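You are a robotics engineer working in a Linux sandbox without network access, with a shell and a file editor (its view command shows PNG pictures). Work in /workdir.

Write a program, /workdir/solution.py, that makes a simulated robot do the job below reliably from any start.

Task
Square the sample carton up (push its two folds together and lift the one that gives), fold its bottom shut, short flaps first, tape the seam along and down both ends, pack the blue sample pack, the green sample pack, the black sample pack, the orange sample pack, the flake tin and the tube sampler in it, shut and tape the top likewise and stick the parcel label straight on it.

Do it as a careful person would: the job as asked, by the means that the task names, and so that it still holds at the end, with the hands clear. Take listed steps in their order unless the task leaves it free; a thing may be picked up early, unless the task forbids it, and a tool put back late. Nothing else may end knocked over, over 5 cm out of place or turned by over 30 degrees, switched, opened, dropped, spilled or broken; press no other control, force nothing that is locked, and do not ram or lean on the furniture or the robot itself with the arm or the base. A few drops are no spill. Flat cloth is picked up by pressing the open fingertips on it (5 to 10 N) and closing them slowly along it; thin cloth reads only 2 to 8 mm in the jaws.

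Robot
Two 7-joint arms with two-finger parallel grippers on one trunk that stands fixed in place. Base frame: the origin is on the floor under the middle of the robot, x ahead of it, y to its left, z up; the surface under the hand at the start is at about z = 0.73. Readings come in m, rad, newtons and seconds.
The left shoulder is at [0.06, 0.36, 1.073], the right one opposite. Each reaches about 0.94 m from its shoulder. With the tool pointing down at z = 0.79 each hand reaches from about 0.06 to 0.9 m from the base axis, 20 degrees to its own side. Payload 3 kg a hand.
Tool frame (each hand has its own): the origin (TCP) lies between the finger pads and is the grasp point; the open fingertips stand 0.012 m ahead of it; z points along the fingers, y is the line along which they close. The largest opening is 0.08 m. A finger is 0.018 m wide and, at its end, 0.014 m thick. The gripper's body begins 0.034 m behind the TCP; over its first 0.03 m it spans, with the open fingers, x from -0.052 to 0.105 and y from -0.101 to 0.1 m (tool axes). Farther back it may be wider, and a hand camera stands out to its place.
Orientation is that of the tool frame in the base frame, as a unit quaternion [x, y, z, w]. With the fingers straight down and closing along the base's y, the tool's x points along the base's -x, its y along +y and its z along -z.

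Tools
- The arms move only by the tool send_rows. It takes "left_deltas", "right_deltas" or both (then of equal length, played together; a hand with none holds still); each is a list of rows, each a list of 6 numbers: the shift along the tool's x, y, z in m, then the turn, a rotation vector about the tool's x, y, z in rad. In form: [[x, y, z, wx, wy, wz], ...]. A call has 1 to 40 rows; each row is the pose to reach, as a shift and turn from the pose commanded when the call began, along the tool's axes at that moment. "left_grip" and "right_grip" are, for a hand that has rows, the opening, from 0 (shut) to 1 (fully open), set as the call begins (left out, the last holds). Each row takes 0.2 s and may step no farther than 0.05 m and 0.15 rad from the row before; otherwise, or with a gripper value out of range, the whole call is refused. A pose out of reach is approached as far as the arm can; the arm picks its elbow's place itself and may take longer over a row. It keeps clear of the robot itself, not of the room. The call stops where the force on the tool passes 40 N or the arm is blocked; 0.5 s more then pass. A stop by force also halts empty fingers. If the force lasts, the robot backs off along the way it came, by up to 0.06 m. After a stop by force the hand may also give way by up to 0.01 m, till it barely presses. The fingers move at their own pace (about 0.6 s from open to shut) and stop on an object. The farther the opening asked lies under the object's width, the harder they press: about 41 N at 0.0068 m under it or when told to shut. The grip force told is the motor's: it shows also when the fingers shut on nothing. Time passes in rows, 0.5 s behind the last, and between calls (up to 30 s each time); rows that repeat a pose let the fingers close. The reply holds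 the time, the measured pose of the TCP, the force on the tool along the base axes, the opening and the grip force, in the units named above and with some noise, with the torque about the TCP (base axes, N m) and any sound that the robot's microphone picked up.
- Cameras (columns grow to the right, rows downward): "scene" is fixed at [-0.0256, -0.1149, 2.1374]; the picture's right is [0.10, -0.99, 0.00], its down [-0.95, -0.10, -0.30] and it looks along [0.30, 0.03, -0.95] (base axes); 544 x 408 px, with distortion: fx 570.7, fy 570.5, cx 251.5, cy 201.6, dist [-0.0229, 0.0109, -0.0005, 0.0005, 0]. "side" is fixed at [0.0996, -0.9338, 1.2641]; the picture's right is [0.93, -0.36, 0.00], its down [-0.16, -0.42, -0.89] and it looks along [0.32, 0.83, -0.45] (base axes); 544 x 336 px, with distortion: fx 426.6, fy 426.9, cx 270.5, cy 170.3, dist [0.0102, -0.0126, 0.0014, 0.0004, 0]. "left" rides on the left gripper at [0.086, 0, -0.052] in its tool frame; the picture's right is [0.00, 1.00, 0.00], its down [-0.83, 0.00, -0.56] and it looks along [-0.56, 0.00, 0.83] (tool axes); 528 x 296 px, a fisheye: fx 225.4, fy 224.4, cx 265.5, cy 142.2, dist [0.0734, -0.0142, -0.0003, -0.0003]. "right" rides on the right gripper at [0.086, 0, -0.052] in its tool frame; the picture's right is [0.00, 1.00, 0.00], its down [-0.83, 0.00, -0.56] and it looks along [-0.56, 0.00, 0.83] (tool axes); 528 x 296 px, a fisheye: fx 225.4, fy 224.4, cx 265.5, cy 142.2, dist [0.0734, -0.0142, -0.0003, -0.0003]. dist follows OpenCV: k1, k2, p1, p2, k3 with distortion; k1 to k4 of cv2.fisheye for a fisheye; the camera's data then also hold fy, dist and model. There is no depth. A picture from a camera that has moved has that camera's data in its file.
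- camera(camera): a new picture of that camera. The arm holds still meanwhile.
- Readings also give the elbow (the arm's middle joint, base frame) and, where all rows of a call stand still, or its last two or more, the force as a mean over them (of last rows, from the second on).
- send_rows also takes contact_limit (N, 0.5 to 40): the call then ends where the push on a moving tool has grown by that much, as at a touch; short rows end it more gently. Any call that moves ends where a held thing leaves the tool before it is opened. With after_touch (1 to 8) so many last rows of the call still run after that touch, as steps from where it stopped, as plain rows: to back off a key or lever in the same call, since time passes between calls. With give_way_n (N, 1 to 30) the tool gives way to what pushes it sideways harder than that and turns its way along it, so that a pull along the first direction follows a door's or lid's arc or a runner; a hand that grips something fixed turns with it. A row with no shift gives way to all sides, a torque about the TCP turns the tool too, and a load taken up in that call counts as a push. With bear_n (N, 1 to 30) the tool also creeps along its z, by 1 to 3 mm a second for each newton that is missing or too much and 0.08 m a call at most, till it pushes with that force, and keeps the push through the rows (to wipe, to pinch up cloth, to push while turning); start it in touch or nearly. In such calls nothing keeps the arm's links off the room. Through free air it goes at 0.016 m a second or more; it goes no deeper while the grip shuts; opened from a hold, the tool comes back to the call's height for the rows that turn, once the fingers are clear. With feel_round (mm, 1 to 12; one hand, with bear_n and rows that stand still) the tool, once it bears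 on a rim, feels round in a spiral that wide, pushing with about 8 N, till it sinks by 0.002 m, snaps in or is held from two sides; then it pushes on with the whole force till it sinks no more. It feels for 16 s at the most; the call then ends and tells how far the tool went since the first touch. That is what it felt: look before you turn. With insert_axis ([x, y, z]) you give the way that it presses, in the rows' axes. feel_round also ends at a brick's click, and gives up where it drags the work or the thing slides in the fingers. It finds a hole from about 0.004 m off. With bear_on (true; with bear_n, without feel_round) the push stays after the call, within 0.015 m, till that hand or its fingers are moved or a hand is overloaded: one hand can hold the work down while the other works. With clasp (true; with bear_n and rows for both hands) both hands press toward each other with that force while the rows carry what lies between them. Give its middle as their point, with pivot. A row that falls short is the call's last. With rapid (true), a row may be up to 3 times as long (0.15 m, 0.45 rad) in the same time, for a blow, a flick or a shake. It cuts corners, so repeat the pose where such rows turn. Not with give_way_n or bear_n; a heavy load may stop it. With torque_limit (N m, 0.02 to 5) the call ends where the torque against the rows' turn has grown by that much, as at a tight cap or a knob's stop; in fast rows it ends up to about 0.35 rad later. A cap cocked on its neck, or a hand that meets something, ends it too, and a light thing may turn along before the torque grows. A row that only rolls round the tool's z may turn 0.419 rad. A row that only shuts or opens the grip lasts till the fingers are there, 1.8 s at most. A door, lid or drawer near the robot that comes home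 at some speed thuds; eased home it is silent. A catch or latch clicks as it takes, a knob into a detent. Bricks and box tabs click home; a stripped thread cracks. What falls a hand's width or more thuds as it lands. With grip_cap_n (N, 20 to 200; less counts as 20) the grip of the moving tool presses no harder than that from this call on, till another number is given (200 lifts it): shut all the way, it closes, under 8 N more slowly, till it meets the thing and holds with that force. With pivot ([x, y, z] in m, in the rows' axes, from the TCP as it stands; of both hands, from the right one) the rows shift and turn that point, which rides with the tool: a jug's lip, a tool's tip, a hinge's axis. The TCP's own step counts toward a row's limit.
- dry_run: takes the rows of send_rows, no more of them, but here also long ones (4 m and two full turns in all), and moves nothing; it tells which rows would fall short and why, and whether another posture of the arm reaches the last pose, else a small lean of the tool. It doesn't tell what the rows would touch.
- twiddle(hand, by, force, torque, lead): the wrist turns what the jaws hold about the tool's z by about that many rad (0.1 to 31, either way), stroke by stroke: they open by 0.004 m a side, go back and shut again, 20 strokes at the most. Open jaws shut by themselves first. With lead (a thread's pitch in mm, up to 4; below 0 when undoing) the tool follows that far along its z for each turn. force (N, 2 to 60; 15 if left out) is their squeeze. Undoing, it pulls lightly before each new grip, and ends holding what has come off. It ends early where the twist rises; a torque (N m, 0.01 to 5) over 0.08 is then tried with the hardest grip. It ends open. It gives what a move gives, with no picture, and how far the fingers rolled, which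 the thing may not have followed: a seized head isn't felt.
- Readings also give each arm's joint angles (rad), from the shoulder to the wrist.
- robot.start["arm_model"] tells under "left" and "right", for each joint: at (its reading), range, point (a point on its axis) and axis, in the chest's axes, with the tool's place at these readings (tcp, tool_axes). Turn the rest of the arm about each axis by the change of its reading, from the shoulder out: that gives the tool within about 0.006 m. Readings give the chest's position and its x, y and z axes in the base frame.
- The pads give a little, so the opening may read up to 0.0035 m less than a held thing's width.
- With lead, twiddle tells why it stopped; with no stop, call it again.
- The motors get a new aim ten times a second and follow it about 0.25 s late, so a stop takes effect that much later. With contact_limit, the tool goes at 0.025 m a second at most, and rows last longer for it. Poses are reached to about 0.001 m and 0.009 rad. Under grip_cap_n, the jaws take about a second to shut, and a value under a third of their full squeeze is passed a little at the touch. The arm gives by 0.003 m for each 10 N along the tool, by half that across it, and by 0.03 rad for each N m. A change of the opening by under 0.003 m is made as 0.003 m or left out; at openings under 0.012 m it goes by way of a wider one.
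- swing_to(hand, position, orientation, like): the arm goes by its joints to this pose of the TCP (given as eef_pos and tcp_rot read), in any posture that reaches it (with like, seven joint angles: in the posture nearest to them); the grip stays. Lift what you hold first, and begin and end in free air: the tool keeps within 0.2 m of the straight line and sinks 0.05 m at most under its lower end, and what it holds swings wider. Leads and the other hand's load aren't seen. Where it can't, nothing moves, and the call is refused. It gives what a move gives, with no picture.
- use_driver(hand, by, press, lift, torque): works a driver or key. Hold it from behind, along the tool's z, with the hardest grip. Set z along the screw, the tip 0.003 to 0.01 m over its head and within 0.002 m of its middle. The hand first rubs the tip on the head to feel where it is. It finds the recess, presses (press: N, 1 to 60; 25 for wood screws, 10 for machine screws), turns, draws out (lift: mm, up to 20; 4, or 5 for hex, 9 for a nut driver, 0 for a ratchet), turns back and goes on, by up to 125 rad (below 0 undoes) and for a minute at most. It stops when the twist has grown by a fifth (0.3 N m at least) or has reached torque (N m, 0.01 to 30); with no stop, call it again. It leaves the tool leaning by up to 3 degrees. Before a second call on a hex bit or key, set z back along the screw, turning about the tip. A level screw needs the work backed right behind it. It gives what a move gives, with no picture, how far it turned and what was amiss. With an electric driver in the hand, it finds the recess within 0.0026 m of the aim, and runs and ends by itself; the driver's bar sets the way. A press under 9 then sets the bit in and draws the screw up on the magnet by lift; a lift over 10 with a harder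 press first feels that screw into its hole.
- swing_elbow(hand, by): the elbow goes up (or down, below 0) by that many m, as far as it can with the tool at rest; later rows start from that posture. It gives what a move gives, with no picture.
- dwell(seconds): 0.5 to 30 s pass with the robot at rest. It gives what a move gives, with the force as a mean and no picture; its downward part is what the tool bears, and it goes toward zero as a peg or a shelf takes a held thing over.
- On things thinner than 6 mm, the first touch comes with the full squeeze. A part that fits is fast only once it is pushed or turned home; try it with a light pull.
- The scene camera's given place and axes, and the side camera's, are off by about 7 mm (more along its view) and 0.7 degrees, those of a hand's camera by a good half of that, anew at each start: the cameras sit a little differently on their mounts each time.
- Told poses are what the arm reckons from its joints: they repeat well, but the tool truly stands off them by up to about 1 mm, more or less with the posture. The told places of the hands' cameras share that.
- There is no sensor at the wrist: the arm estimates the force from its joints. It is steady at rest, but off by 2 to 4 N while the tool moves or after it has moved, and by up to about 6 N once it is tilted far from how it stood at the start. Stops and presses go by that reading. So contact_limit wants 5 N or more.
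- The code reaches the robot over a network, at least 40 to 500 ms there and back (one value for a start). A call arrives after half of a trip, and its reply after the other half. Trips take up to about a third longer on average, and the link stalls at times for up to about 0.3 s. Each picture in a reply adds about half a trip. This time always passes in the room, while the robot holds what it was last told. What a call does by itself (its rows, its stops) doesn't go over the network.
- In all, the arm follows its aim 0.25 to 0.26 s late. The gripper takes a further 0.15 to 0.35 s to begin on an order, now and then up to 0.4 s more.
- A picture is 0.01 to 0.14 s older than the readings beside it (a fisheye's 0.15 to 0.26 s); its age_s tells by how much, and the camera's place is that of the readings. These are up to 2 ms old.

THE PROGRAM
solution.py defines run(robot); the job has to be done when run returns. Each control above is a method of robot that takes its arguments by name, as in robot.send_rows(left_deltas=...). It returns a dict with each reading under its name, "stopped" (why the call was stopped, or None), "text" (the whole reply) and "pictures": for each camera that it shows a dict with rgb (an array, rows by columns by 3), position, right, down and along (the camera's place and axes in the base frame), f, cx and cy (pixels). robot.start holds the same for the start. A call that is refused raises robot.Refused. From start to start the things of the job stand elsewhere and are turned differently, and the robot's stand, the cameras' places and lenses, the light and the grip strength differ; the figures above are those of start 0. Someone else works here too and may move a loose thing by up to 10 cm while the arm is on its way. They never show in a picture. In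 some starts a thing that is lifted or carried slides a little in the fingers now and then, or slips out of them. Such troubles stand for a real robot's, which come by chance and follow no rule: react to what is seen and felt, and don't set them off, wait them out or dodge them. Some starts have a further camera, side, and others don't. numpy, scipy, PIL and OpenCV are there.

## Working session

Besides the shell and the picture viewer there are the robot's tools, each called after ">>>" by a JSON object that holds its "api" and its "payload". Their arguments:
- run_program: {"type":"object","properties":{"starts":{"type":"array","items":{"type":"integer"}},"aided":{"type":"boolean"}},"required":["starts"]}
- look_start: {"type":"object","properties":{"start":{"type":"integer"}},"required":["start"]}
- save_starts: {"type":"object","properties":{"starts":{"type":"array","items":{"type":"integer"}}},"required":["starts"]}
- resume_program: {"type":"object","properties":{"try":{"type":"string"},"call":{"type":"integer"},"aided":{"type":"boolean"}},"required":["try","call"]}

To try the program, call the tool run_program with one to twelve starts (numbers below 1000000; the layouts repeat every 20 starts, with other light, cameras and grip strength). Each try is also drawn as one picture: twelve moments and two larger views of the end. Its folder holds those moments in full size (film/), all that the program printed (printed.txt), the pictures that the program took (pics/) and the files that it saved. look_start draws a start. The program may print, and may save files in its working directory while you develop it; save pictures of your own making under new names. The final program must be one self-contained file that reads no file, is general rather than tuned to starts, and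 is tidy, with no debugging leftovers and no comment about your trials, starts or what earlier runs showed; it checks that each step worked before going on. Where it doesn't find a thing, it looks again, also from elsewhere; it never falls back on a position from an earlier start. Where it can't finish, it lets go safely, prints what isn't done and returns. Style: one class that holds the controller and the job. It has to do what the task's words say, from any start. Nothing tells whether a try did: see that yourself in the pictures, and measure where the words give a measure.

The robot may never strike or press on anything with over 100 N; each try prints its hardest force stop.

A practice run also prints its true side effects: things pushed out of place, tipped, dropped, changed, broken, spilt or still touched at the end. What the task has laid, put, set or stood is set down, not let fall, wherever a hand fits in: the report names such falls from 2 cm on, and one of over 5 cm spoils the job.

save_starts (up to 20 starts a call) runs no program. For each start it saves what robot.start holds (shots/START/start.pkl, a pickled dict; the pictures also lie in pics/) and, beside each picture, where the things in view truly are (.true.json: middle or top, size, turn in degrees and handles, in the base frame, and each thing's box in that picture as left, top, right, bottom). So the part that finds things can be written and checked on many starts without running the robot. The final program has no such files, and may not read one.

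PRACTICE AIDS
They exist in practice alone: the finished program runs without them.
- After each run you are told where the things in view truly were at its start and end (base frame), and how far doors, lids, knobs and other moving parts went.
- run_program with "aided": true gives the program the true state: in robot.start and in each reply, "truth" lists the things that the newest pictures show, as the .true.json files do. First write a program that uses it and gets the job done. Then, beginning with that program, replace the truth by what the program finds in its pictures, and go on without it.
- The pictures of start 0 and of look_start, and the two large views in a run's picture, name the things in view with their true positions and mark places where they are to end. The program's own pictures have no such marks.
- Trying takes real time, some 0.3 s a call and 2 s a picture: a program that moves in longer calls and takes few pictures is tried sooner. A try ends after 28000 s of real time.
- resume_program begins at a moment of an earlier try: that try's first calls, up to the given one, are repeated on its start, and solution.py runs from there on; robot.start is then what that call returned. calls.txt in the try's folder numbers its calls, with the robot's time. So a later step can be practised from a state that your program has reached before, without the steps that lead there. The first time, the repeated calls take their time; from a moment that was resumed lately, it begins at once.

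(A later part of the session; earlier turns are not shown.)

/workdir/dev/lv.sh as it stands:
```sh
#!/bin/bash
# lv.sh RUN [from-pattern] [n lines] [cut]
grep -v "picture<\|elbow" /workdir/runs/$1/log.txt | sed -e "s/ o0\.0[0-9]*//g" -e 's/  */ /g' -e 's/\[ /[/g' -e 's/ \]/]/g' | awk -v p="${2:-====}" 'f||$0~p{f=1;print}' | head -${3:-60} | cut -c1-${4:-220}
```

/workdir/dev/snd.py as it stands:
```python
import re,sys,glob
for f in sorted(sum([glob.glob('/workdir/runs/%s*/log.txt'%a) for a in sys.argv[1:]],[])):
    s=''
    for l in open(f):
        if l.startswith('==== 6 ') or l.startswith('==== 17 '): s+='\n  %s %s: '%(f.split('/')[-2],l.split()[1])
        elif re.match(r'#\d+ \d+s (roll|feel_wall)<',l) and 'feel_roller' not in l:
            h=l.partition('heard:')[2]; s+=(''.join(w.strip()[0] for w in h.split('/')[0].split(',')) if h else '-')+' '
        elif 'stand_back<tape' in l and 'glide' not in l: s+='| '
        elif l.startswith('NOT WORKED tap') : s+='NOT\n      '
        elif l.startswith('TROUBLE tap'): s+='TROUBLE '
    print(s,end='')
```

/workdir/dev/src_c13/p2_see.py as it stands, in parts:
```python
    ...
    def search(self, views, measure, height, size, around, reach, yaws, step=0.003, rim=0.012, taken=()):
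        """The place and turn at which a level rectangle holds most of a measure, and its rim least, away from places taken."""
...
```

```bash
cd /workdir; dev/lv.sh 080_start41 "==== 6" 400 200 | grep -v "glide\|^rank\|^places" | sed -n 1,75p
```

```text
==== 6 taping the bottom
 T bT=1 fT=1
carton [0.4369 -0.0553 10.6601 88.2557 46.7741 79.9509 48.3415 85.265 0.1815] 0.589
carton [0.4376 -0.0536 11.2802 88.2871 46.3383 79.9509 48.0885 85.265 0.1815] 0.635
#96 229s work<slide_for<tape_seam l p[0.4237 0.013 0.9778] F[-0.6 -0.1 0.6] r p[0.4489 -0.1243 0.9784] F[-0.4 -0.5 1.5] 
#97 232s work<slide_for<tape_seam l p[0.4277 -0.0068 0.9286] F[-1.7 -1.3 7.7] r p[0.4459 -0.105 0.9285] F[0. 1.7 8.3] 
 T bB=89 fB=89 lB=90
#98 233s work<slide_for<tape_seam r p[0.4459 -0.105 0.9285] F[0. 2. 8.2] 
#99 236s work<slide_for<tape_seam l p[0.3798 0.0077 0.929] F[5.1 3. 8.3] r p[0.4401 -0.0733 0.928] F[-5.7 -5. 8.9] 
 T bB=90 bT=-2 fT=4 lw=92 c=[0.376,0.04,0.861],-152.0,90 in=[0.414,-0.032,0.906]
#100 238s work<slide_for<tape_seam l p[0.3438 0.0484 1.0529] F[-0.2 -0.5 -0.7] r p[0.4758 -0.114 1.0536] F[0.2 -0.2 -1.8] 
 T bB=47 bT=-1 fB=46 fT=2 lB=89 c=[0.376,0.039,0.861],-152.0,90 in=[0.414,-0.033,0.906]
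 T rB=89
 T rw=92
carton [0.4153 -0.033 28.3932 91.6609 49.6259 84.8612 45.9504 87.2398 0.1815] 0.755
carton [0.4332 -0.048 13.7496 93.4796 38.5376 70.636 48.9804 77.1903 0.1815] 0.132 [0.4149 -0.0332 28.3693 91.3094 49.8229 68.0595 46.0494 85.265 0.1815] 0.73
carton [0.4155 -0.0326 28.4051 91.8131 50.53 84.8612 48.1764 87.2398 0.1815] 0.655
carton [0.4161 -0.0323 29.0667 92.2411 50.0974 84.8612 47.8175 87.2398 0.1815] 0.699
#107 250s work<slide_for<tape_seam l p[0.3828 0.0303 0.9777] F[-0.4 0.8 0.3] r p[0.4471 -0.0947 0.9776] F[0.4 -0.1 0.1] 
#108 252s work<slide_for<tape_seam l p[0.3936 0.0118 0.9285] F[0.7 -1.8 9.3] r p[0.438 -0.0772 0.9282] F[-0.7 1.8 9.4] 
 T bB=89 bT=0 fB=90 lB=90 in=[0.415,-0.033,0.906]
#109 253s work<slide_for<tape_seam l p[0.3936 0.0118 0.9285] F[1. -2. 9.3] r p[0.438 -0.0771 0.928] F[0.3 1.3 8.7] 
 T bB=90
#110 257s work<slide_for<tape_seam l p[0.325 -0.0223 0.9286] F[3.5 3.9 8.9] r p[0.3977 -0.09 0.9281] F[-0.2 0.6 7.4] 
 T bT=3 fT=1 c=[0.299,-0.003,0.861],-131.0,90 in=[0.361,-0.057,0.906]
#111 259s work<slide_for<tape_seam l p[0.2813 0.011 1.0523] F[0.3 -0.7 0.1] r p[0.4379 -0.1255 1.0528] F[1. 0.6 0.9] 
 T bB=48 bT=2 fB=47 lB=89 c=[0.298,-0.004,0.861],-131.0,90 in=[0.36,-0.058,0.906]
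carton [0.3595 -0.055 49.5903 92.1381 48.8775 84.8612 50.7289 93.0387 0.1815] 0.71
carton [0.4135 -0.0366 25.9073 90.5218 51.656 84.8612 65.669 87.2398 0.1815] 0.077 [0.3595 -0.055 49.6533 92.1016 49.0869 84.8612 50.7382 93.0105 0.1815] 0.701
gun [0.4813 -0.3297 4.0559] 0.817 0.986
#119 272s close_on_gun<free_gun<take_gun r p[0.3949 -0.3625 0.8102] F[1. -0.9 -0.1] 
#120 274s close_on_gun<free_gun<take_gun r p[0.3949 -0.3626 0.7756] F[1.2 -0.2 0.6] 
#121 276s squeeze<close_on_gun<free_gun r p[0.395 -0.3629 0.7756] F[2. -0.9 0.4] 
#122 278s free_gun<take_gun<tape_seam r p[0.415 -0.3522 0.7754] F[0. -0.1 -1.7] 
#123 281s squeeze<free_gun<take_gun r p[0.415 -0.3522 0.7754] F[-0.3 -0.2 -1.6] 
#124 282s free_gun<take_gun<tape_seam r p[0.4154 -0.3527 0.8256] F[1.8 -1.7 -0.7] 
gun [0.5014 -0.3176 4.3723] 0.811 0.971
#127 286s close_on_gun<take_gun<tape_seam r p[0.4263 -0.3487 0.7992] F[0.9 -1.3 -0.3] 
#128 288s close_on_gun<take_gun<tape_seam r p[0.4354 -0.3487 0.757] F[0.1 -0.5 -0.5] 
#129 291s squeeze<close_on_gun<take_gun r p[0.4352 -0.3489 0.757] F[0.7 -1.6 -0.7] 
#130 293s take_gun<tape_seam r p[0.4347 -0.3484 0.8071] F[2.2 -1.3 -4.5] g25 M[-0.08 0.35 0.14] 
#131 296s take_gun<tape_seam r p[0.4345 -0.3496 1.1066] F[0.7 -1.3 -5.] g25 M[0.08 0.4 0.16] 
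 T gun=[0.466,-0.33,1.109],4.0,0,inhand[0.06-0.-0.0023]
carton [0.3595 -0.0564 49.5271 92.0978 48.6838 88.6023 51.5205 93.0387 0.1815] 0.856
 T gun=[0.48,0.086,1.156],55.0,90,inhand[0.0598-0.0002-0.002]
droop 0.027 0.286
 T gun=[0.48,0.086,1.156],55.0,90,inhand[0.0603-0.0001-0.0035]
carton [0.3594 -0.0563 49.4981 97.9377 47.0356 88.6023 47.2753 98.0635 0.1815] 0.621
carton [0.3636 -0.05 49.0264 92.2028 46.7941 88.6023 48.7868 78.9139 0.1815] 0.686
#139 314s hold_shut<tape_seam l p[0.3096 -0.1149 0.9812] F[-1.2 0. 0.] 
#140 316s hold_shut<tape_seam l p[0.3097 -0.1151 0.975] F[-1. -1.4 0.3] 
#141 317s hold_shut<tape_seam l p[0.3098 -0.1149 0.9675] F[-1.7 -1. 0.7] 
 T bB=55 fB=55
#142 318s hold_shut<tape_seam l p[0.3103 -0.1156 0.9605] F[-0.7 -0.2 3.6] 
 T bB=62 fB=62
#143 320s hold_shut<tape_seam l p[0.3097 -0.1152 0.9515] F[-1.6 -1.4 4.9] 
 T bB=70 fB=70 in=[0.36,-0.057,0.906]
#144 321s hold_shut<tape_seam l p[0.3101 -0.1154 0.943] F[-0.7 -3.7 3.7] 
 T bB=77 fB=78 c=[0.297,-0.003,0.861],-131.0,90 in=[0.359,-0.057,0.906]
#145 323s hold_shut<tape_seam l p[0.3103 -0.1158 0.9334] F[-0.1 -1.4 5.9] 
 T bB=85 fB=85 fT=2 lB=90 rB=90
#146 326s bear<hold_shut<tape_seam l p[0.3117 -0.117 0.9271] F[1.1 0.6 20.4] 
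 T bB=90 fB=90 fT=0 c=[0.298,-0.004,0.861],-131.0,90 in=[0.36,-0.058,0.906]
 T gun=[0.479,0.087,1.156],55.0,90,inhand[0.0605-0.0008-0.0024]
seam [0.359 -0.056 49.0659 92.0978 90. 90. 90. 90. 0.1815] -0.002 -0.003 -0.505
seam [0.3611 -0.0578 48.9295 92.0978 90. 90. 90. 90. 0.1815]
#148 329s feel_roller<tape_seam l p[0.3116 -0.1169 0.9271] F[0.6 0.9 21.4] r p[0.4565 -0.0113 1.1199] F[0.2 -2.6 -3.9] g25 M[0.07 0.05 -0.3] 
#149 332s feel_roller<tape_seam l p[0.3117 -0.1169 0.9271] F[0.7 0.9 21.4] r p[0.4568 -0.0113 1.1035] F[-0.1 -3.2 -3.4] g25 M[0.03 0.15 -0.14] stopped in row 11 (right hand): the force on the tool cha
roller 0.001
#150 334s roll<feel_roller<tape_seam l p[0.3116 -0.1169 0.9271] F[0.3 0.4 21.3] r p[0.4785 0.0804 1.1153] F[0.3 -1.7 -2.8] g25 M[0.17 0.06 -0.3] 
#151 335s roll<feel_far_end<tape_seam l p[0.3116 -0.1169 0.9271] F[0.1 0.6 21.6] r p[0.4811 0.0827 1.026] F[1.3 -1.6 -2.6] g25 M[0.06 -0. -0.23] 
#152 337s feel_far_end<tape_seam l p[0.3116 -0.1169 0.9271] F[0.4 0.8 21.3] 
#153 342s feel_far_end<tape_seam l p[0.3109 -0.1174 0.9271] F[-0.4 -0.4 21.1] r p[0.45 0.0474 1.0272] F[3.3 1.6 -2.9] g25 M[0.11 0.08 -1.14] 
 T c=[0.298,-0.005,0.862],-131.0,90
TROUBLE taping the bottom the roller did not meet the carton
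```

```bash
cd /workdir; for s in 41 44 45 50 53 68; do echo "## $s"; grep -B3 -A2 "^far end\|roller did not" runs/080_start$s/log.txt | grep -v "^#.*s feel_far_end<tape_seam  l[^r]*$" | sed -e 's/  */ /g' -e 's/\[ /[/g' -e 's/ \]/]/g' -e 's/ l p.* r p/ r p/' -e 's/stopped in row/ROW/; s/(right hand).*//' | grep -v "feel_roller\|^--\|back_off" | cut -c1-170 | head -14; done
```

```text
## 41
#153 342s feel_far_end<tape_seam r p[0.45 0.0474 1.0272] F[3.3 1.6 -2.9] o0.0244 g25 M[0.11 0.08 -1.14] 
 T c=[0.298,-0.005,0.862],-131.0,90
TROUBLE taping the bottom the roller did not meet the carton
 T bB=48 fB=48 lB=87 rB=87 rw=90 c=[0.281,-0.023,0.861],-131.0,90 in=[0.343,-0.077,0.906]
#208 460s roll<feel_far_end<tape_seam r p[0.4802 0.0524 1.0261] F[0.1 -2.2 -3.1] o0.0218 g25 M[0.24 0.01 -0.28] 
#210 466s feel_far_end<tape_seam r p[0.4604 0.0305 1.0267] F[3.4 -0.4 -2.8] o0.0227 g25 M[0.26 0.01 -0.74] ROW 18 
far end -0.003
#211 467s roll<tape_seam r p[0.4587 0.0279 1.028] F[3.9 1.4 -3.9] o0.0235 g25 M[0.24 0.19 -1.1] 
 T c=[0.299,-0.03,0.862],-132.0,90 in=[0.36,-0.085,0.906]
#275 622s feel_far_end<tape_seam r p[0.4653 0.0345 1.0269] F[2.1 -0.1 -3.8] o0.0221 g25 M[0.21 -0.02 -0.73] ROW 17 
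 T c=[0.3,-0.031,0.862],-132.0,90 in=[0.36,-0.085,0.906]
far end -0.002
#276 623s roll<tape_seam r p[0.4631 0.0319 1.0285] F[3.2 0.6 -3.] o0.0227 g25 M[0.11 0.09 -1.] 
 T c=[0.299,-0.031,0.862],-132.0,90 in=[0.36,-0.086,0.907]
## 44
#152 382s roll<feel_far_end<tape_seam r p[0.5836 0.0824 1.0227] F[0.3 -0.5 0.7] o0.0220 g23 M[-0.25 -0.12 0.43] 
#154 387s feel_far_end<tape_seam r p[0.5608 0.0633 1.0226] F[2.8 1.3 -1.6] o0.0221 g22 M[-0.09 -0.01 -0.19] ROW 18 
far end -0.004
#155 389s roll<tape_seam r p[0.5563 0.0612 1.025] F[4.9 2.6 -0.8] o0.0230 g23 M[-0.06 -0.21 -0.44] 
 T c=[0.387,0.025,0.862],-140.0,90 in=[0.439,-0.037,0.906]
#429 1014s roll<feel_far_end<tape_seam r p[0.6279 0.0027 0.9443] F[2. 0.5 -0.7] o0.0218 g23 M[0.12 -0.12 0.48] 
#431 1021s feel_far_end<tape_seam r p[0.5867 -0.02 0.9442] F[8. 2.5 -0.2] o0.0237 g23 M[0.22 -0.15 -0.49] 
TROUBLE taping the top the roller did not meet the carton
 T bT=48 fT=47 lT=87 c=[0.403,-0.023,0.782],28.0,90 in=[0.441,-0.095,0.738]
#481 1139s feel_far_end<tape_seam r p[0.5723 -0.0323 0.9425] F[4.7 1.6 -1.2] o0.0230 g23 M[-0.04 -0.09 -0.02] heard: rip, rip / ROW 24 
 T in=[0.44,-0.098,0.738]
far end -0.013
#482 1140s roll<tape_seam r p[0.5688 -0.0326 0.9447] F[7.9 2.7 -1.5] o0.0238 g23 M[0.03 -0.05 -0.49] heard: rip
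#483 1143s roll<tape_seam r p[0.5658 -0.034 0.9981] F[6.2 1.5 -1.8] o0.0239 g23 M[-0.06 -0.03 -0.15] heard: snap, rip, rip
## 45
#173 404s feel_far_end<tape_seam r p[0.4972 0.0686 1.0283] F[-1.6 -1.4 -8.6] o0.0221 g22 M[-0.24 0.72 0.07] 
#174 410s feel_far_end<tape_seam r p[0.4669 0.0375 1.0292] F[-0.4 0.3 -7.4] o0.0221 g22 M[-0.17 0.53 -0.29] ROW 25 
 T c=[0.298,-0.02,0.861],-134.0,90 in=[0.356,-0.077,0.906]
far end -0.018
#175 411s roll<tape_seam r p[0.4628 0.0354 1.0298] F[0.8 0.8 -8.] o0.0230 g22 M[-0.23 0.79 -0.75] 
 T c=[0.298,-0.02,0.862],-134.0,90
#239 568s feel_far_end<tape_seam r p[0.46 0.0352 1.0281] F[2.6 2.2 -6.7] o0.0227 g22 M[0.07 0.78 -0.67] 
 T c=[0.299,-0.022,0.862],-134.0,90 in=[0.357,-0.079,0.907]
TROUBLE taping the bottom the roller did not meet the carton
 T c=[0.288,-0.028,0.861],-136.0,90 in=[0.345,-0.087,0.906]
## 50
#163 351s feel_far_end<tape_seam r p[0.5863 0.1305 1.026] F[2.4 2.5 -4.] o0.0237 g27 M[-0.28 -0.27 -0.95] 
 T c=[0.425,0.128,0.862],-150.0,90 in=[0.466,0.057,0.906]
TROUBLE taping the bottom the roller did not meet the carton
 T bB=48 fB=48 lB=87 lw=90 rB=87 c=[0.404,0.119,0.861],-150.0,90 in=[0.446,0.048,0.906]
#219 469s feel_far_end<tape_seam r p[0.5501 0.124 1.0266] F[1. 1.8 -2.4] o0.0232 g27 M[-0.24 -0.22 -0.67] ROW 22 
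 T in=[0.439,0.032,0.906]
far end -0.01
#220 469s roll<tape_seam r p[0.5472 0.1236 1.0272] F[2.9 3. -4.1] o0.0242 g27 M[-0.47 -0.28 -1.03] 
#221 472s roll<tape_seam r p[0.5456 0.1232 1.0811] F[3.2 2.3 -3.8] o0.0242 g28 M[-0.14 -0.38 -0.93] heard: rip, rip
#284 619s feel_far_end<tape_seam r p[0.5483 0.1246 1.0247] F[1.2 0.6 -3.3] o0.0231 g27 M[-0.2 -0.37 -0.61] ROW 25 
 T in=[0.439,0.032,0.906]
far end -0.017
#285 620s roll<tape_seam r p[0.5482 0.1248 1.0262] F[2.9 3. -4.2] o0.0237 g27 M[-0.26 -0.36 -0.97] 
 T c=[0.386,0.095,0.862],-140.0,90
## 53
#140 299s roll<feel_far_end<tape_seam r p[0.6369 0.1506 1.0277] F[-4.4 0. -2.5] o0.0221 g22 M[-0.26 -0.26 0.01] 
#142 304s feel_far_end<tape_seam r p[0.6127 0.1358 1.0275] F[-0.8 0. -2.3] o0.0221 g21 M[-0.13 -0.13 -0.33] ROW 17 
far end -0.004
#143 305s roll<tape_seam r p[0.6083 0.1343 1.029] F[0.8 1.8 -3.1] o0.0228 g22 M[-0.06 -0.08 -0.51] 
 T c=[0.435,0.127,0.862],-150.0,90
#207 450s feel_far_end<tape_seam r p[0.6015 0.1184 1.0266] F[0. 2.4 -2.4] o0.0241 g22 M[-0.17 0.03 -0.69] 
 T c=[0.435,0.126,0.861],-150.0,90
TROUBLE taping the bottom the roller did not meet the carton
 T c=[0.407,0.114,0.861],-152.0,90 in=[0.445,0.042,0.906]
#264 574s feel_far_end<tape_seam r p[0.561 0.1285 1.027] F[-0.6 0.8 -4.3] o0.0234 g22 M[-0.34 0.09 -0.68] 
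 T c=[0.401,0.096,0.862],-141.0,90 in=[0.452,0.032,0.906]
TROUBLE taping the bottom the roller did not meet the carton
 T c=[0.377,0.072,0.861],-139.0,90 in=[0.43,0.01,0.906]
#307 669s roll<feel_far_end<tape_seam r p[0.5646 0.1208 1.028] F[-4.1 -1. -1.9] o0.0221 g21 M[-0.17 -0.16 0.12] 
## 68
#142 315s feel_far_end<tape_seam r p[0.5542 0.0858 1.026] F[-0.4 0.5 -2.7] o0.0220 g37 M[-0.12 -0.21 -0.53] ROW 21 
 T c=[0.383,0.043,0.861],-140.0,90
far end -0.01
#143 316s roll<tape_seam r p[0.5509 0.0835 1.0274] F[1.7 3.6 -3.] o0.0223 g37 M[-0.16 -0.16 -1.08] 
 T c=[0.382,0.043,0.862],-140.0,90 in=[0.435,-0.02,0.906]
```

```bash
cd /workdir; cat > dev/seam.py <<'E'
import sys,glob,re,numpy as np
for d in sorted(sum([glob.glob('/workdir/runs/%s*'%a) for a in sys.argv[1:]],[])):
    true=None; out=[]; c=None
    for l in open(d+'/log.txt'):
        m=re.search(r' in=\[([^\]]*)\]',l)
        if m: true=np.array(eval(m[1]))
        m=re.search(r' c=\[[^\]]*\],([-\d.]+)',l)
        if m: yaw=float(m[1])
        m=re.match(r'seam \[([^\]]*)\]\s*$',l)
        if m and true is not None:
            v=np.array(m[1].split(),float); a=np.radians(v[2]); e=v[:2]-true[:2]
            out.append('(%+.0f %+.0f %+.0f°)'%(1000*(e@[np.cos(a),np.sin(a)]),1000*(e@[-np.sin(a),np.cos(a)]),(v[2]-yaw+90)%180-90))
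    print(d.split('/')[-1],*out)
E
python3 dev/seam.py 078 079 080; python3 dev/snd.py 080 | cut -c1-330
```

```text
078_start0
078_start1 (+11 -4 -0°) (+11 -3 -0°) (+11 -3 -0°)
078_start10 (+0 +2 +0°) (+0 +2 +0°) (-0 +3 -0°)
078_start11
078_start12 (-2 -0 +1°) (-2 -1 -2°) (-3 +1 -1°) (-2 -0 -3°)
078_start13 (-2 +0 +0°) (-3 -0 +0°) (-2 -0 -1°)
078_start15 (-2 +1 -0°) (-1 +0 -0°) (-0 +1 +0°) (-0 +0 +0°)
078_start17 (+0 +1 +0°)
078_start18 (+2 +3 +0°) (+2 +1 -4°)
078_start3 (+1 +1 +0°)
078_start4 (+3 -0 +1°)
078_start9 (+3 +2 +0°) (+3 +1 -0°)
079_start0
079_start1
079_start11
079_start13
079_start15
079_start17
079_start20
079_start33
079_start35
079_start37
079_start48
079_start62
080_start40 (-1 -1 +0°) (+1 +0 -0°) (+6 +2 -0°)
080_start41 (+1 -1 -0°) (-3 -0 +0°) (+2 -1 +0°) (+2 -2 +1°)
080_start42 (+1 -1 -0°) (+6 -2 -1°) (+5 -1 -0°) (+6 -1 +0°)
080_start43 (+3 -0 -1°)
080_start44 (+2 -1 -0°) (+3 -2 -1°) (+2 -2 -0°) (+6 +1 +0°) (+3 -0 +2°)
080_start45 (+18 +1 -1°) (+15 +4 -0°)
080_start49 (+5 +1 -1°)
080_start50 (+3 +2 -0°) (-3 -2 -0°) (+5 -2 +0°)
080_start53 (+2 -2 +0°) (+1 -4 -3°) (+6 +5 -0°) (+3 +3 +3°)
080_start57 (+3 +1 -1°) (-3 +1 -1°)
080_start58 (+2 +0 -1°)
080_start68 (+10 +2 +0°)

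  080_start40 6: - - rr r rr | rrr - s - - - - - - - - - | TROUBLE NOT
      - - rr r r | rrrrrr r r - - - s - - | TROUBLE NOT
      TROUBLE NOT
      - - rr r rr | rrrrr - - s - - - - - - - - | NOT
      
  080_start41 6: - TROUBLE NOT
      - - r r r | rrrr - - s - - - - - - - - | NOT
      - - r r rr | rrrrr - - - - - - - - - - s | NOT
      - - r r rr | rrrrr r - - - - - - - - - s | NOT
      
  080_start42 6: - - rr r r | rrrrrr r r TROUBLE NOT
      - - rr r r | rrrrrr r r - - - - - - - s - | NOT
      - - rr r rr | rrrrr - - - - - - - - - s - | NOT
      - - rr r r | rrrrrr r r - - - - - - - - s | NOT
      
  080_start43 6: - - rr r rr | rrrrr - - - - sr s - - | 
  080_start44 6: - - r rr rr | rrrrr - - - - sr s - - | 
  080_start44 17: - TROUBLE NOT
      - r srr r r | rrrrr - - s - - - - - - - - | NOT
      - TROUBLE NOT
      - - srr r r | rrrrrr - - - - - - - s - - | NOT
      
  080_start45 6: - - r r rrr | rrrrr - - s - - - - - - - - | NOT
      - TROUBLE NOT
      TROUBLE NOT
      TROUBLE NOT
      
  080_start49 6: - - rr r rr | rrrrr r r - r r s - - | 
  080_start49 17: TROUBLE NOT
      TROUBLE 
  080_start50 6: - TROUBLE NOT
      - - rr r rr | rrrr - - s - - - - - - - - | NOT
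      - - rr r r | rrrrrr r - - - - - - - - - s | NOT
      
  080_start53 6: - - r r rr | rrrrr r - - - - - s - - | NOT
      - TROUBLE NOT
      - TROUBLE NOT
      - - r - rrr | rrrrr r r - - - s - - | NOT
      
  080_start57 6: TROUBLE NOT
      TROUBLE NOT
      - - rr r rr | rrrrr r r - r r s - - | 
  080_start57 17: - - srr r rr | rrrrr - r - r rsr s - - | 
  080_start58 6: - - rr r rr | rrrrr r r - r r s - - | 
  080_start68 6: - - rr r rr | rrrrrr - - - r r s - - | 
  080_start68 17: TROUBLE NOT
      TROUBLE 
```

```bash
cd /workdir; cat dev/snd.py; python3 dev/snd.py 078 | cut -c1-200
```

```text
import re,sys,glob
for f in sorted(sum([glob.glob('/workdir/runs/%s*/log.txt'%a) for a in sys.argv[1:]],[])):
    s=''
    for l in open(f):
        if l.startswith('==== 6 ') or l.startswith('==== 17 '): s+='\n  %s %s: '%(f.split('/')[-2],l.split()[1])
        elif re.match(r'#\d+ \d+s (roll|feel_wall)<',l) and 'feel_roller' not in l:
            h=l.partition('heard:')[2]; s+=(''.join(w.strip()[0] for w in h.split('/')[0].split(',')) if h else '-')+' '
        elif 'stand_back<tape' in l and 'glide' not in l: s+='| '
        elif l.startswith('NOT WORKED tap') : s+='NOT\n      '
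        elif l.startswith('TROUBLE tap'): s+='TROUBLE '
    print(s,end='')

  078_start1 6: - - - TROUBLE NOT
      - - - TROUBLE NOT
      - - - TROUBLE 
  078_start10 6: - - rr r rr | rrrrr r r - r r s - - | TROUBLE 
  078_start10 17: TROUBLE NOT
      - - rsrr - - | s - - - - - - - - - - - | NOT
      - r srr r rr | rrrrr r r - r rsr rs - - | 
  078_start11 6: TROUBLE NOT
      TROUBLE NOT
      TROUBLE NOT
      TROUBLE 
  078_start12 6: - - r rr rr | rrrrr r r - - - s - - | NOT
      - - rr - rrr | rrrrr r r - - - s - - | NOT
      - - rr r rr | rrrrr r r - - - s - - | NOT
      - - r rr rr | rrrrr r r - - - s - - | NOT
      
  078_start13 6: - - - TROUBLE NOT
      - - - TROUBLE NOT
      - - - TROUBLE 
  078_start15 6: - - - TROUBLE NOT
      - - - TROUBLE NOT
      - - - TROUBLE NOT
      - - - TROUBLE 
  078_start17 6: - - rr r r | rrrrr r r - r r s - - | 
  078_start18 6: - - rr r r | rrrrrr r r - r - s - - | NOT
      - - rr r r | rrrrr r r - r r s - - | 
  078_start3 6: - - rr r rr | rrrrr r r - r r s - - | 
  078_start4 6: - - rr r r | rrrrrr r r - r r s - - | 
  078_start9 6: - - - TROUBLE NOT
      - - rr - rr | rrrrrr r r - r r s - - | 
```

```bash
cd /workdir; f(){ echo "## $1"; awk -v n=$2 '/^far end/{k++} k==n{print} /GUN_AWAY|TROUBLE|put_gun_back/{if(k==n)exit}' runs/080_start$1/log.txt | sed -e 's/  */ /g' -e 's/\[ /[/g' -e 's/ \]/]/g' -e 's/ l p.* r p/ r p/' -e 's/stopped in row/ROW/; s/(right hand).*//' -e 's/<tape_seam//' | grep -v "glide\|^rank\|elbow\|stand_back\|hold_shut" | cut -c1-150; }; f 45 1; f 53 1; f 58 1
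```

```text
## 45
far end -0.018
#175 411s roll r p[0.4628 0.0354 1.0298] F[0.8 0.8 -8.] o0.0230 g22 M[-0.23 0.79 -0.75] 
 T c=[0.298,-0.02,0.862],-134.0,90
#176 414s roll r p[0.4616 0.0336 1.0842] F[0.4 1.4 -7.1] o0.0230 g22 M[-0.23 0.56 -0.5] heard: rip
#177 417s roll r p[0.4413 0.0131 1.1034] F[-1.2 0.8 -3.5] o0.0230 g22 M[-0.25 0.48 -0.39] heard: rip
 T c=[0.298,-0.02,0.861],-134.0,90
#178 421s roll r p[0.3898 -0.0377 1.1044] F[-1.8 -1.7 0.3] o0.0221 g22 M[-0.44 0.49 -0.22] heard: rip, rip, rip
 T c=[0.297,-0.019,0.861],-134.0,90 in=[0.356,-0.076,0.906]
#181 436s roll r p[0.2269 -0.2014 1.0747] F[-1.8 -0.5 -3.9] o0.0221 g22 M[-0.56 0.3 -0.19] heard: rip, rip, rip, rip, rip
#182 438s roll r p[0.2105 -0.2178 1.0714] F[-2.9 -0.8 -3.7] o0.0221 g22 M[-0.4 0.09 0.13] 
 T c=[0.298,-0.02,0.861],-134.0,90 in=[0.357,-0.077,0.906]
#187 451s roll r p[0.1851 -0.2435 1.0671] F[1.8 1.4 -3.8] o0.0237 g22 M[-0.64 0.34 0.68] the right upper arm leant on something, up to 6 N
#188 454s roll r p[0.1722 -0.258 1.0448] F[7. 0.1 -0.7] o0.0291 g22 M[-0.69 0.72 0.97] the right upper arm leant on something, up to 10 N / heard: sna
#189 456s roll r p[0.1786 -0.2494 1.0467] F[-2. -1. -6.3] o0.0282 g22 M[-0.3 0.03 0.2] the right upper arm leant on something, up to 10 N
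near end 0.0
#190 458s roll r p[0.1852 -0.2422 1.0038] F[-0.2 -2.2 -6.7] o0.0278 g22 M[-0.3 0.34 0.23] 
#191 460s roll r p[0.1976 -0.2307 1.0142] F[-0.9 -1.3 -6.9] o0.0269 g22 M[-0.46 0.28 0.08] 
#192 461s roll r p[0.2029 -0.2249 1.0192] F[-2.7 -0.7 -7.5] o0.0262 g22 M[-0.44 0.2 0.13] 
#193 462s roll r p[0.21 -0.2186 1.0234] F[-2.1 -2.5 -6.] o0.0262 g22 M[-0.59 0.07 0.13] 
#194 463s roll r p[0.2156 -0.2125 1.0257] F[-2.1 -0.4 -6.6] o0.0256 g22 M[-0.32 0.3 0.12] 
#195 465s roll r p[0.1757 -0.2536 1.0243] F[1.6 1.6 -6.2] o0.0256 g22 M[-0.59 0.5 0.53] the right upper arm leant on something, up to 5 N
#196 467s roll r p[0.1908 -0.2372 1.1836] F[-0.8 -0.2 -5.9] o0.0253 g22 M[-0.2 0.23 0.21] 
 T c=[0.299,-0.02,0.861],-134.0,90
 T c=[0.297,-0.019,0.861],-134.0,90 in=[0.356,-0.076,0.906]
## 53
far end -0.004
#143 305s roll r p[0.6083 0.1343 1.029] F[0.8 1.8 -3.1] o0.0228 g22 M[-0.06 -0.08 -0.51] 
 T c=[0.435,0.127,0.862],-150.0,90
#144 308s roll r p[0.6065 0.1324 1.0834] F[-0.5 1. -4.5] o0.0231 g21 M[-0.22 0.02 -0.46] heard: rip
#145 311s roll r p[0.5807 0.1181 1.1027] F[-2.1 1.1 0.5] o0.0228 g22 M[-0.17 -0.11 -0.43] heard: rip
 T c=[0.435,0.127,0.861],-150.0,90
#146 314s roll r p[0.5191 0.0819 1.1034] F[-4.2 -0.5 3.8] o0.0221 g22 M[-0.21 0.03 0.09] heard: rip, rip
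 T c=[0.434,0.128,0.861],-150.0,90 in=[0.476,0.058,0.906]
#151 330s roll r p[0.3205 -0.0342 1.0727] F[-4.2 -0.9 0.6] o0.0221 g22 M[-0.1 -0.07 -0.18] heard: rip, rip, rip, rip, rip
#152 332s roll r p[0.3002 -0.0462 1.0692] F[-3.9 0.4 1.9] o0.0221 g22 M[0.05 -0.09 -0.16] heard: rip
 T c=[0.435,0.128,0.861],-150.0,90 in=[0.476,0.057,0.906]
#157 344s roll r p[0.2676 -0.0642 1.0643] F[-2.8 -0.6 -3.3] o0.0221 g22 M[-0.03 -0.04 0.09] 
#158 347s roll r p[0.2503 -0.0748 1.0406] F[-3.7 -1.2 -2.5] o0.0221 g22 M[0.02 -0.1 0.13] 
#159 349s roll r p[0.2606 -0.0686 1.0442] F[-8.3 -2.3 -2.5] o0.0221 g22 M[-0.1 -0.53 0.45] 
near end 0.0
#160 351s roll r p[0.2696 -0.0628 1.001] F[-5.6 -2.4 -2.] o0.0221 g22 M[0.07 -0.37 0.39] 
#161 353s roll r p[0.284 -0.0551 1.0115] F[-4.5 -2. -3.1] o0.0221 g22 M[0.04 -0.34 0.34] 
#162 354s roll r p[0.2911 -0.0511 1.0167] F[-8.2 -2.1 -1.5] o0.0221 g22 M[-0.11 -0.39 0.44] heard: snap
#163 355s roll r p[0.2559 -0.0714 1.0205] F[-4. 0.1 -3.] o0.0221 g22 M[-0.19 -0.1 0.27] 
#164 357s roll r p[0.2749 -0.0607 1.1806] F[-4.3 -1.8 -4.3] o0.0221 g22 M[-0.26 -0.27 0.13] 
 T c=[0.434,0.129,0.861],-150.0,90 in=[0.476,0.058,0.906]
## 58
far end -0.001
#162 361s roll r p[0.6999 0.0938 1.025] F[4.2 3.1 -2.4] o0.0224 g38 M[-0.07 -0.37 -1.17] 
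 T in=[0.554,0.037,0.906]
#163 364s roll r p[0.6977 0.0931 1.0789] F[2.1 2.4 -3.9] o0.0224 g38 M[-0.34 -0.26 -0.97] heard: rip, rip
 T c=[0.525,0.114,0.862],-159.0,90
#164 367s roll r p[0.6699 0.0832 1.0987] F[0.1 1.3 0.9] o0.0222 g38 M[-0.16 -0.47 -0.14] heard: rip
 T c=[0.525,0.114,0.861],-159.0,90
#165 370s roll r p[0.6033 0.0584 1.0997] F[-0.2 1.5 5.2] o0.0218 g38 M[-0.06 -0.46 -0.27] heard: rip, rip
 T in=[0.554,0.038,0.906]
 T c=[0.524,0.115,0.861],-159.0,90 in=[0.553,0.039,0.906]
#168 383s roll r p[0.3893 -0.022 1.0694] F[0. 2.5 4.1] o0.0218 g38 M[0.31 -0.26 -0.52] heard: rip, rip, rip, rip, rip
#169 385s roll r p[0.3675 -0.03 1.0656] F[-0.9 1.6 3.4] o0.0218 g38 M[0.28 -0.33 -0.49] heard: rip
 T c=[0.525,0.115,0.861],-159.0,90 in=[0.554,0.038,0.906]
#174 397s roll r p[0.3332 -0.0426 1.0598] F[-0.8 0.1 -2.2] o0.0218 g38 M[0.2 -0.24 0.08] heard: rip
#175 400s roll r p[0.3141 -0.0495 1.0365] F[-3.2 0.1 -0.8] o0.0218 g38 M[0.28 -0.48 0.06] 
#176 402s roll r p[0.3238 -0.0454 1.04] F[-8.4 -1.5 -3.6] o0.0218 g38 M[-0.05 -0.5 0.72] heard: rip
 T c=[0.525,0.115,0.862],-159.0,90
near end -0.002
#177 405s roll r p[0.3329 -0.0417 0.9966] F[-8. -0.1 0.5] o0.0218 g38 M[0.27 -0.44 0.85] heard: rip
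 T c=[0.525,0.114,0.862],-159.0,90 in=[0.555,0.038,0.906]
#178 406s roll r p[0.3487 -0.036 1.0072] F[-7. -1.2 -1.8] o0.0218 g38 M[-0.03 -0.36 0.76] heard: snap
 T c=[0.525,0.114,0.861],-159.0,90
#179 408s roll r p[0.3193 -0.0477 1.0168] F[-1.4 1.1 -2.3] o0.0218 g38 M[0.09 -0.33 0.16] 
#180 410s roll r p[0.3396 -0.0408 1.1764] F[-2.5 -0.3 -3.3] o0.0218 g38 M[-0.11 -0.47 -0.05] 
 T c=[0.525,0.115,0.861],-159.0,90 in=[0.554,0.039,0.906]
```

```bash
cd /workdir; cat > dev/tp.py <<'E'
import re,sys,glob
for f in sorted(sum([glob.glob('/workdir/runs/%s*/log.txt'%a) for a in sys.argv[1:]],[])):
    s=''; on=False
    for l in open(f):
        m=re.match(r'#(\d+) \d+s (roll|feel_wall|feel_far_end|press_roller)<.* r p\[([^\]]*)\] F\[([^\]]*)\] o0.0(\d+) g(\d+) M\[([^\]]*)\]',l)
        if l.startswith('roller '): s+='\n%s '%f.split('/')[-2][4:]; on=True
        elif m and 'feel_roller' not in l:
            h=l.partition('heard:')[2]
            if on: s+='#%s g%s: '%(m[1],m[6]); on=False
            s+='%+.0f%s%s%s '%(100*float(m[7].split()[2]),'' if int(m[5])<224 else 'o'+m[5][1:],''.join(w.strip()[0].upper() for w in h.split('/')[0].split(',')) if h else '','!' if 'leant' in l else '')
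        elif 'stand_back<tape' in l and 'glide' not in l and s[-2:]!='| ': s+='| '
        elif l.startswith('NOT WORKED tap') : s+='NOT '
        elif l.startswith('TROUBLE tap'): s+='TR '
    print(s,end='')
E
python3 dev/tp.py 080 | cut -c1-210
cat > /tmp/hs.py <<'E'
import sys,glob,re,numpy as np
for d in sorted(glob.glob('/workdir/runs/080*')+glob.glob('/workdir/runs/078*')):
    true=None; out=[]; est=None; t0=None
    for l in open(d+'/log.txt'):
        m=re.search(r' in=\[([^\]]*)\]',l)
        if m: true=np.array(eval(m[1]))
        m=re.match(r'carton \[([^\]]*)\]',l)
        if m: last=np.array(m[1].split(),float)
        if l.startswith('droop') or 'approach<tape_seam' in l: est=last; t0=true
        m=re.match(r'seam \[([^\]]*)\]\s*$',l)
        if m and est is not None:
            a=np.radians(est[2]); R=np.array([[np.cos(a),np.sin(a)],[-np.sin(a),np.cos(a)]])
            out.append('est%s mv%s'%((R@(est[:2]-t0[:2])*1000).round().astype(int),(R@(true[:2]-t0[:2])*1000).round().astype(int)))
    if out: print(d.split('/')[-1],*out)
E
echo; python3 /tmp/hs.py
```

```text
start40 #140 g38: +10 -29 -96 -63RR +6R +20RR | +47RRR +33 +117S! +172o79! +68o67! +72o67! +49 +82 +81 +102 +121o42! +30! | TR NOT 
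start40 #209 g38: +27 +25 -3 -92 -50RR -1R -8R | -67RRRRRR -47R +125o36R! +162o04! +59o88! +77o73! +91o26S +107o29! +40! | TR NOT TR NOT 
start40 #298 g38: +17 -6 -86 -72RR +22R +33RR | +6RRRRR +24 +115! +169o76S! +63o64! +56o64! +57 +82 +97 +78o26 +141o36! +16! | NOT 
start41 #151 g25: -23 -114o44 TR NOT 
start41 #208 g25: -28 -74o27 -110o35 -84o37R -67o35R -32R | -37RRRR -6 -8 +18o33S! -8o31 -20o31 -17o31 -12o29 -6 -5 -18 -15 | NOT 
start41 #273 g25: -26 -73 -100o27 -87o27R -64o25R -54RR | -41RRRRR -40 -24 +37o39! -19o37! -14o35 -21o31 -8o29 +35o29 +29o33 -16o25 -26S | NOT 
start41 #337 g25: -23 -64 -97o31 -82o31R -69o29R -37RR | -42RRRRR -44R +32o37! -15o31! -4o29 -14o27 -21o27 -24o27 +18o27 +41o29 -16o25 -13S | NOT 
start42 #192 g36: +4 -29 -119 -95RR -51R -30R | -97RRRRRR -89R +25R! TR NOT 
start42 #274 g36: -9 -41 -117 -94RR -79R -15R | -81RRRRRR -80R +99o38R! +93o90! +28o74! +11o64! +2o56 +1o38 +7o38 +0o38 +99o48S! +6o48! | NOT 
start42 #349 g36: -4 -49 -124 -108o24RR -33o24R -22RR | -22RRRRR -7 +16 +111o46! +20o38! +9o30 +6o30 +15o30 +48o28 +66o28 +60o24S! +5! | NOT 
start42 #412 g36: -5 -9 -103 -78RR -52R -36R | -107RRRRRR -87R +99o40R! +53o46! +5o36! +1o36 +29o36 +65o36 +81o36 +100o36 -1o24 -4S! | NOT 
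start43 #143 g34: +22 -32 -81o26 -59o26RR -23o24R -2RR | +3RRRRR -0 +28 +33 +60 +74SR +62S +29 +36 | 
start44 #152 g23: +43 -19 -44o30 -22o30R +13o27RR +16RR | +21RRRRR +37 +47 +47 +55 +85SR +69S +54 +54 | 
start44 #429 g23: +48 -49o37 TR NOT 
start44 #479 g23: +42 -2o30RR -49o38R -15o39SRR +21o38R +20o27R | +20RRRRR +46 +91o25! +121o76S! +56o76! +50o76 +45o76 +53o76 +54o76 +53o76 +52o76 +46o74 | NOT 
start44 #549 g23: +41 -44o31RR TR NOT 
start44 #615 g23: +37 +11o26R -52o33 -16o34SRR +26o31R +25R | +21RRRRRR +21 +55 +62 +58 +45 +47 +56 +79S +55 +58 | NOT 
start45 #172 g22: +9 +7 -29 -75o30 -50o30R -39o30R -22RRR | -19RRRRR +13 +68o37! +97o91S! +20o82! +23o78 +8o69 +13o62 +13o62 +12o56 +53o56! +21o53 | NOT 
start45 #237 g22: -1 -67o27 TR NOT TR NOT TR NOT 
start49 #159 g45: -27 -47 -146 -149RR -66R -59RR | -121RRRRR -112R -29R -23 +59R +56R +48S -16 -5 | TR NOT TR 
start50 #161 g27: -9 -95o37 TR NOT 
start50 #217 g27: -19 -67o32 -103o42 -93o42RR -49o41R -42RR | -28RRRR +24 +4 +7S +24 -4 -11 -7 -10 -4 +19 -6 | NOT 
start50 #282 g27: -22 -61o31 -97o37 -88o37RR -60o37R -34R | -80RRRRRR -65R -4 -4 +7 +4 -5 +7 +13 +12 +19 +11S | NOT 
start53 #140 g22: +1 -33 -51o28 -46o31R -43o28R +9RR | -18RRRRR -16R +9 +13 +45 +39 +34 +44S +27 +13 | NOT 
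start53 #205 g22: +4 -69o41 TR NOT 
start53 #262 g22: +15 -68o34 TR NOT 
start53 #307 g21: +12 -16 -65o28 -48o28R -15o24 -7RRR | -36RRRRR -22R +25R +40 +73o24 +64o24 +50o24S +30o24 +23o24 | NOT TR NOT TR NOT 
start57 #264 g39: +7 -46 -116 -90RR -26R -16RR | -24RRRRR -25R +19R +21 +81R +67R +50S +19 +25 | 
start57 #551 g39: +11 -29R -110 -109SRR -23R -1RR | -36RRRRR -41 +26R +12 +98R +102RSR +94S +20 +16 | 
start58 #159 g38: -6 -37 -117o24 -97o24RR -14R -27RR | -52RRRRR -49R +8R +6 +72R +85R +76S +16 -5 | 
start68 #140 g37: +1 -53 -108 -71RR -32R -20RR | -22RRRRRR -21 +13 +14 +65R +44R +53S +13 +1 | TR NOT TR 

078_start1 est[7 0] mv[ 0 -1] est[ 5 -1] mv[-1 -1] est[5 0] mv[-1 -1]
078_start10 est[0 0] mv[-1 -1] est[-2  2] mv[0 1] est[1 3] mv[0 0]
078_start12 est[1 2] mv[-1  1] est[1 3] mv[ 0 -2] est[0 3] mv[ 1 -3] est[1 4] mv[-1 -2]
078_start13 est[-1 -1] mv[ 0 -1] est[-1  0] mv[0 1] est[-1 -2] mv[-1 -3]
078_start15 est[1 0] mv[-1 -3] est[-2 -1] mv[ 0 -1] est[0 0] mv[ 0 -1] est[-1 -1] mv[ 0 -1]
078_start17 est[-1 -2] mv[ 0 -2]
078_start18 est[1 1] mv[-1 -1] est[1 1] mv[ 1 -2]
078_start3 est[0 2] mv[-1  0]
078_start4 est[1 2] mv[-1 -1]
078_start9 est[3 0] mv[ 0 -1] est[ 2 -3] mv[-1 -3]
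080_start40 est[ 0 -2] mv[ 1 -2] est[0 0] mv[-1 -2] est[3 1] mv[ 0 -1]
080_start41 est[1 1] mv[0 0] est[-3  3] mv[ 1 -1] est[1 2] mv[-1 -2] est[2 3] mv[ 0 -3]
080_start42 est[1 1] mv[0 0] est[4 5] mv[ 0 -1] est[5 2] mv[ 0 -3] est[6 3] mv[-2 -1]
080_start43 est[ 2 -1] mv[ 0 -1]
080_start44 est[ 2 -2] mv[ 0 -3] est[3 0] mv[-1  0] est[ 1 -1] mv[0 0] est[ 3 -1] mv[ 0 -1] est[ 3 -2] mv[0 0]
080_start45 est[6 1] mv[ 0 -1] est[5 4] mv[-1 -2]
080_start49 est[3 0] mv[ 0 -1]
080_start50 est[-4  0] mv[-1 -3] est[-2  0] mv[ 0 -1] est[1 2] mv[-1 -2]
080_start53 est[-2  0] mv[-1 -2] est[-1  1] mv[ 0 -2] est[-1  4] mv[ 0 -1] est[-1  1] mv[ 0 -1]
080_start57 est[ 4 -1] mv[0 0] est[-3  0] mv[ 0 -1]
080_start58 est[ 1 -3] mv[ 0 -2]
080_start68 est[1 1] mv[-1 -2]
```

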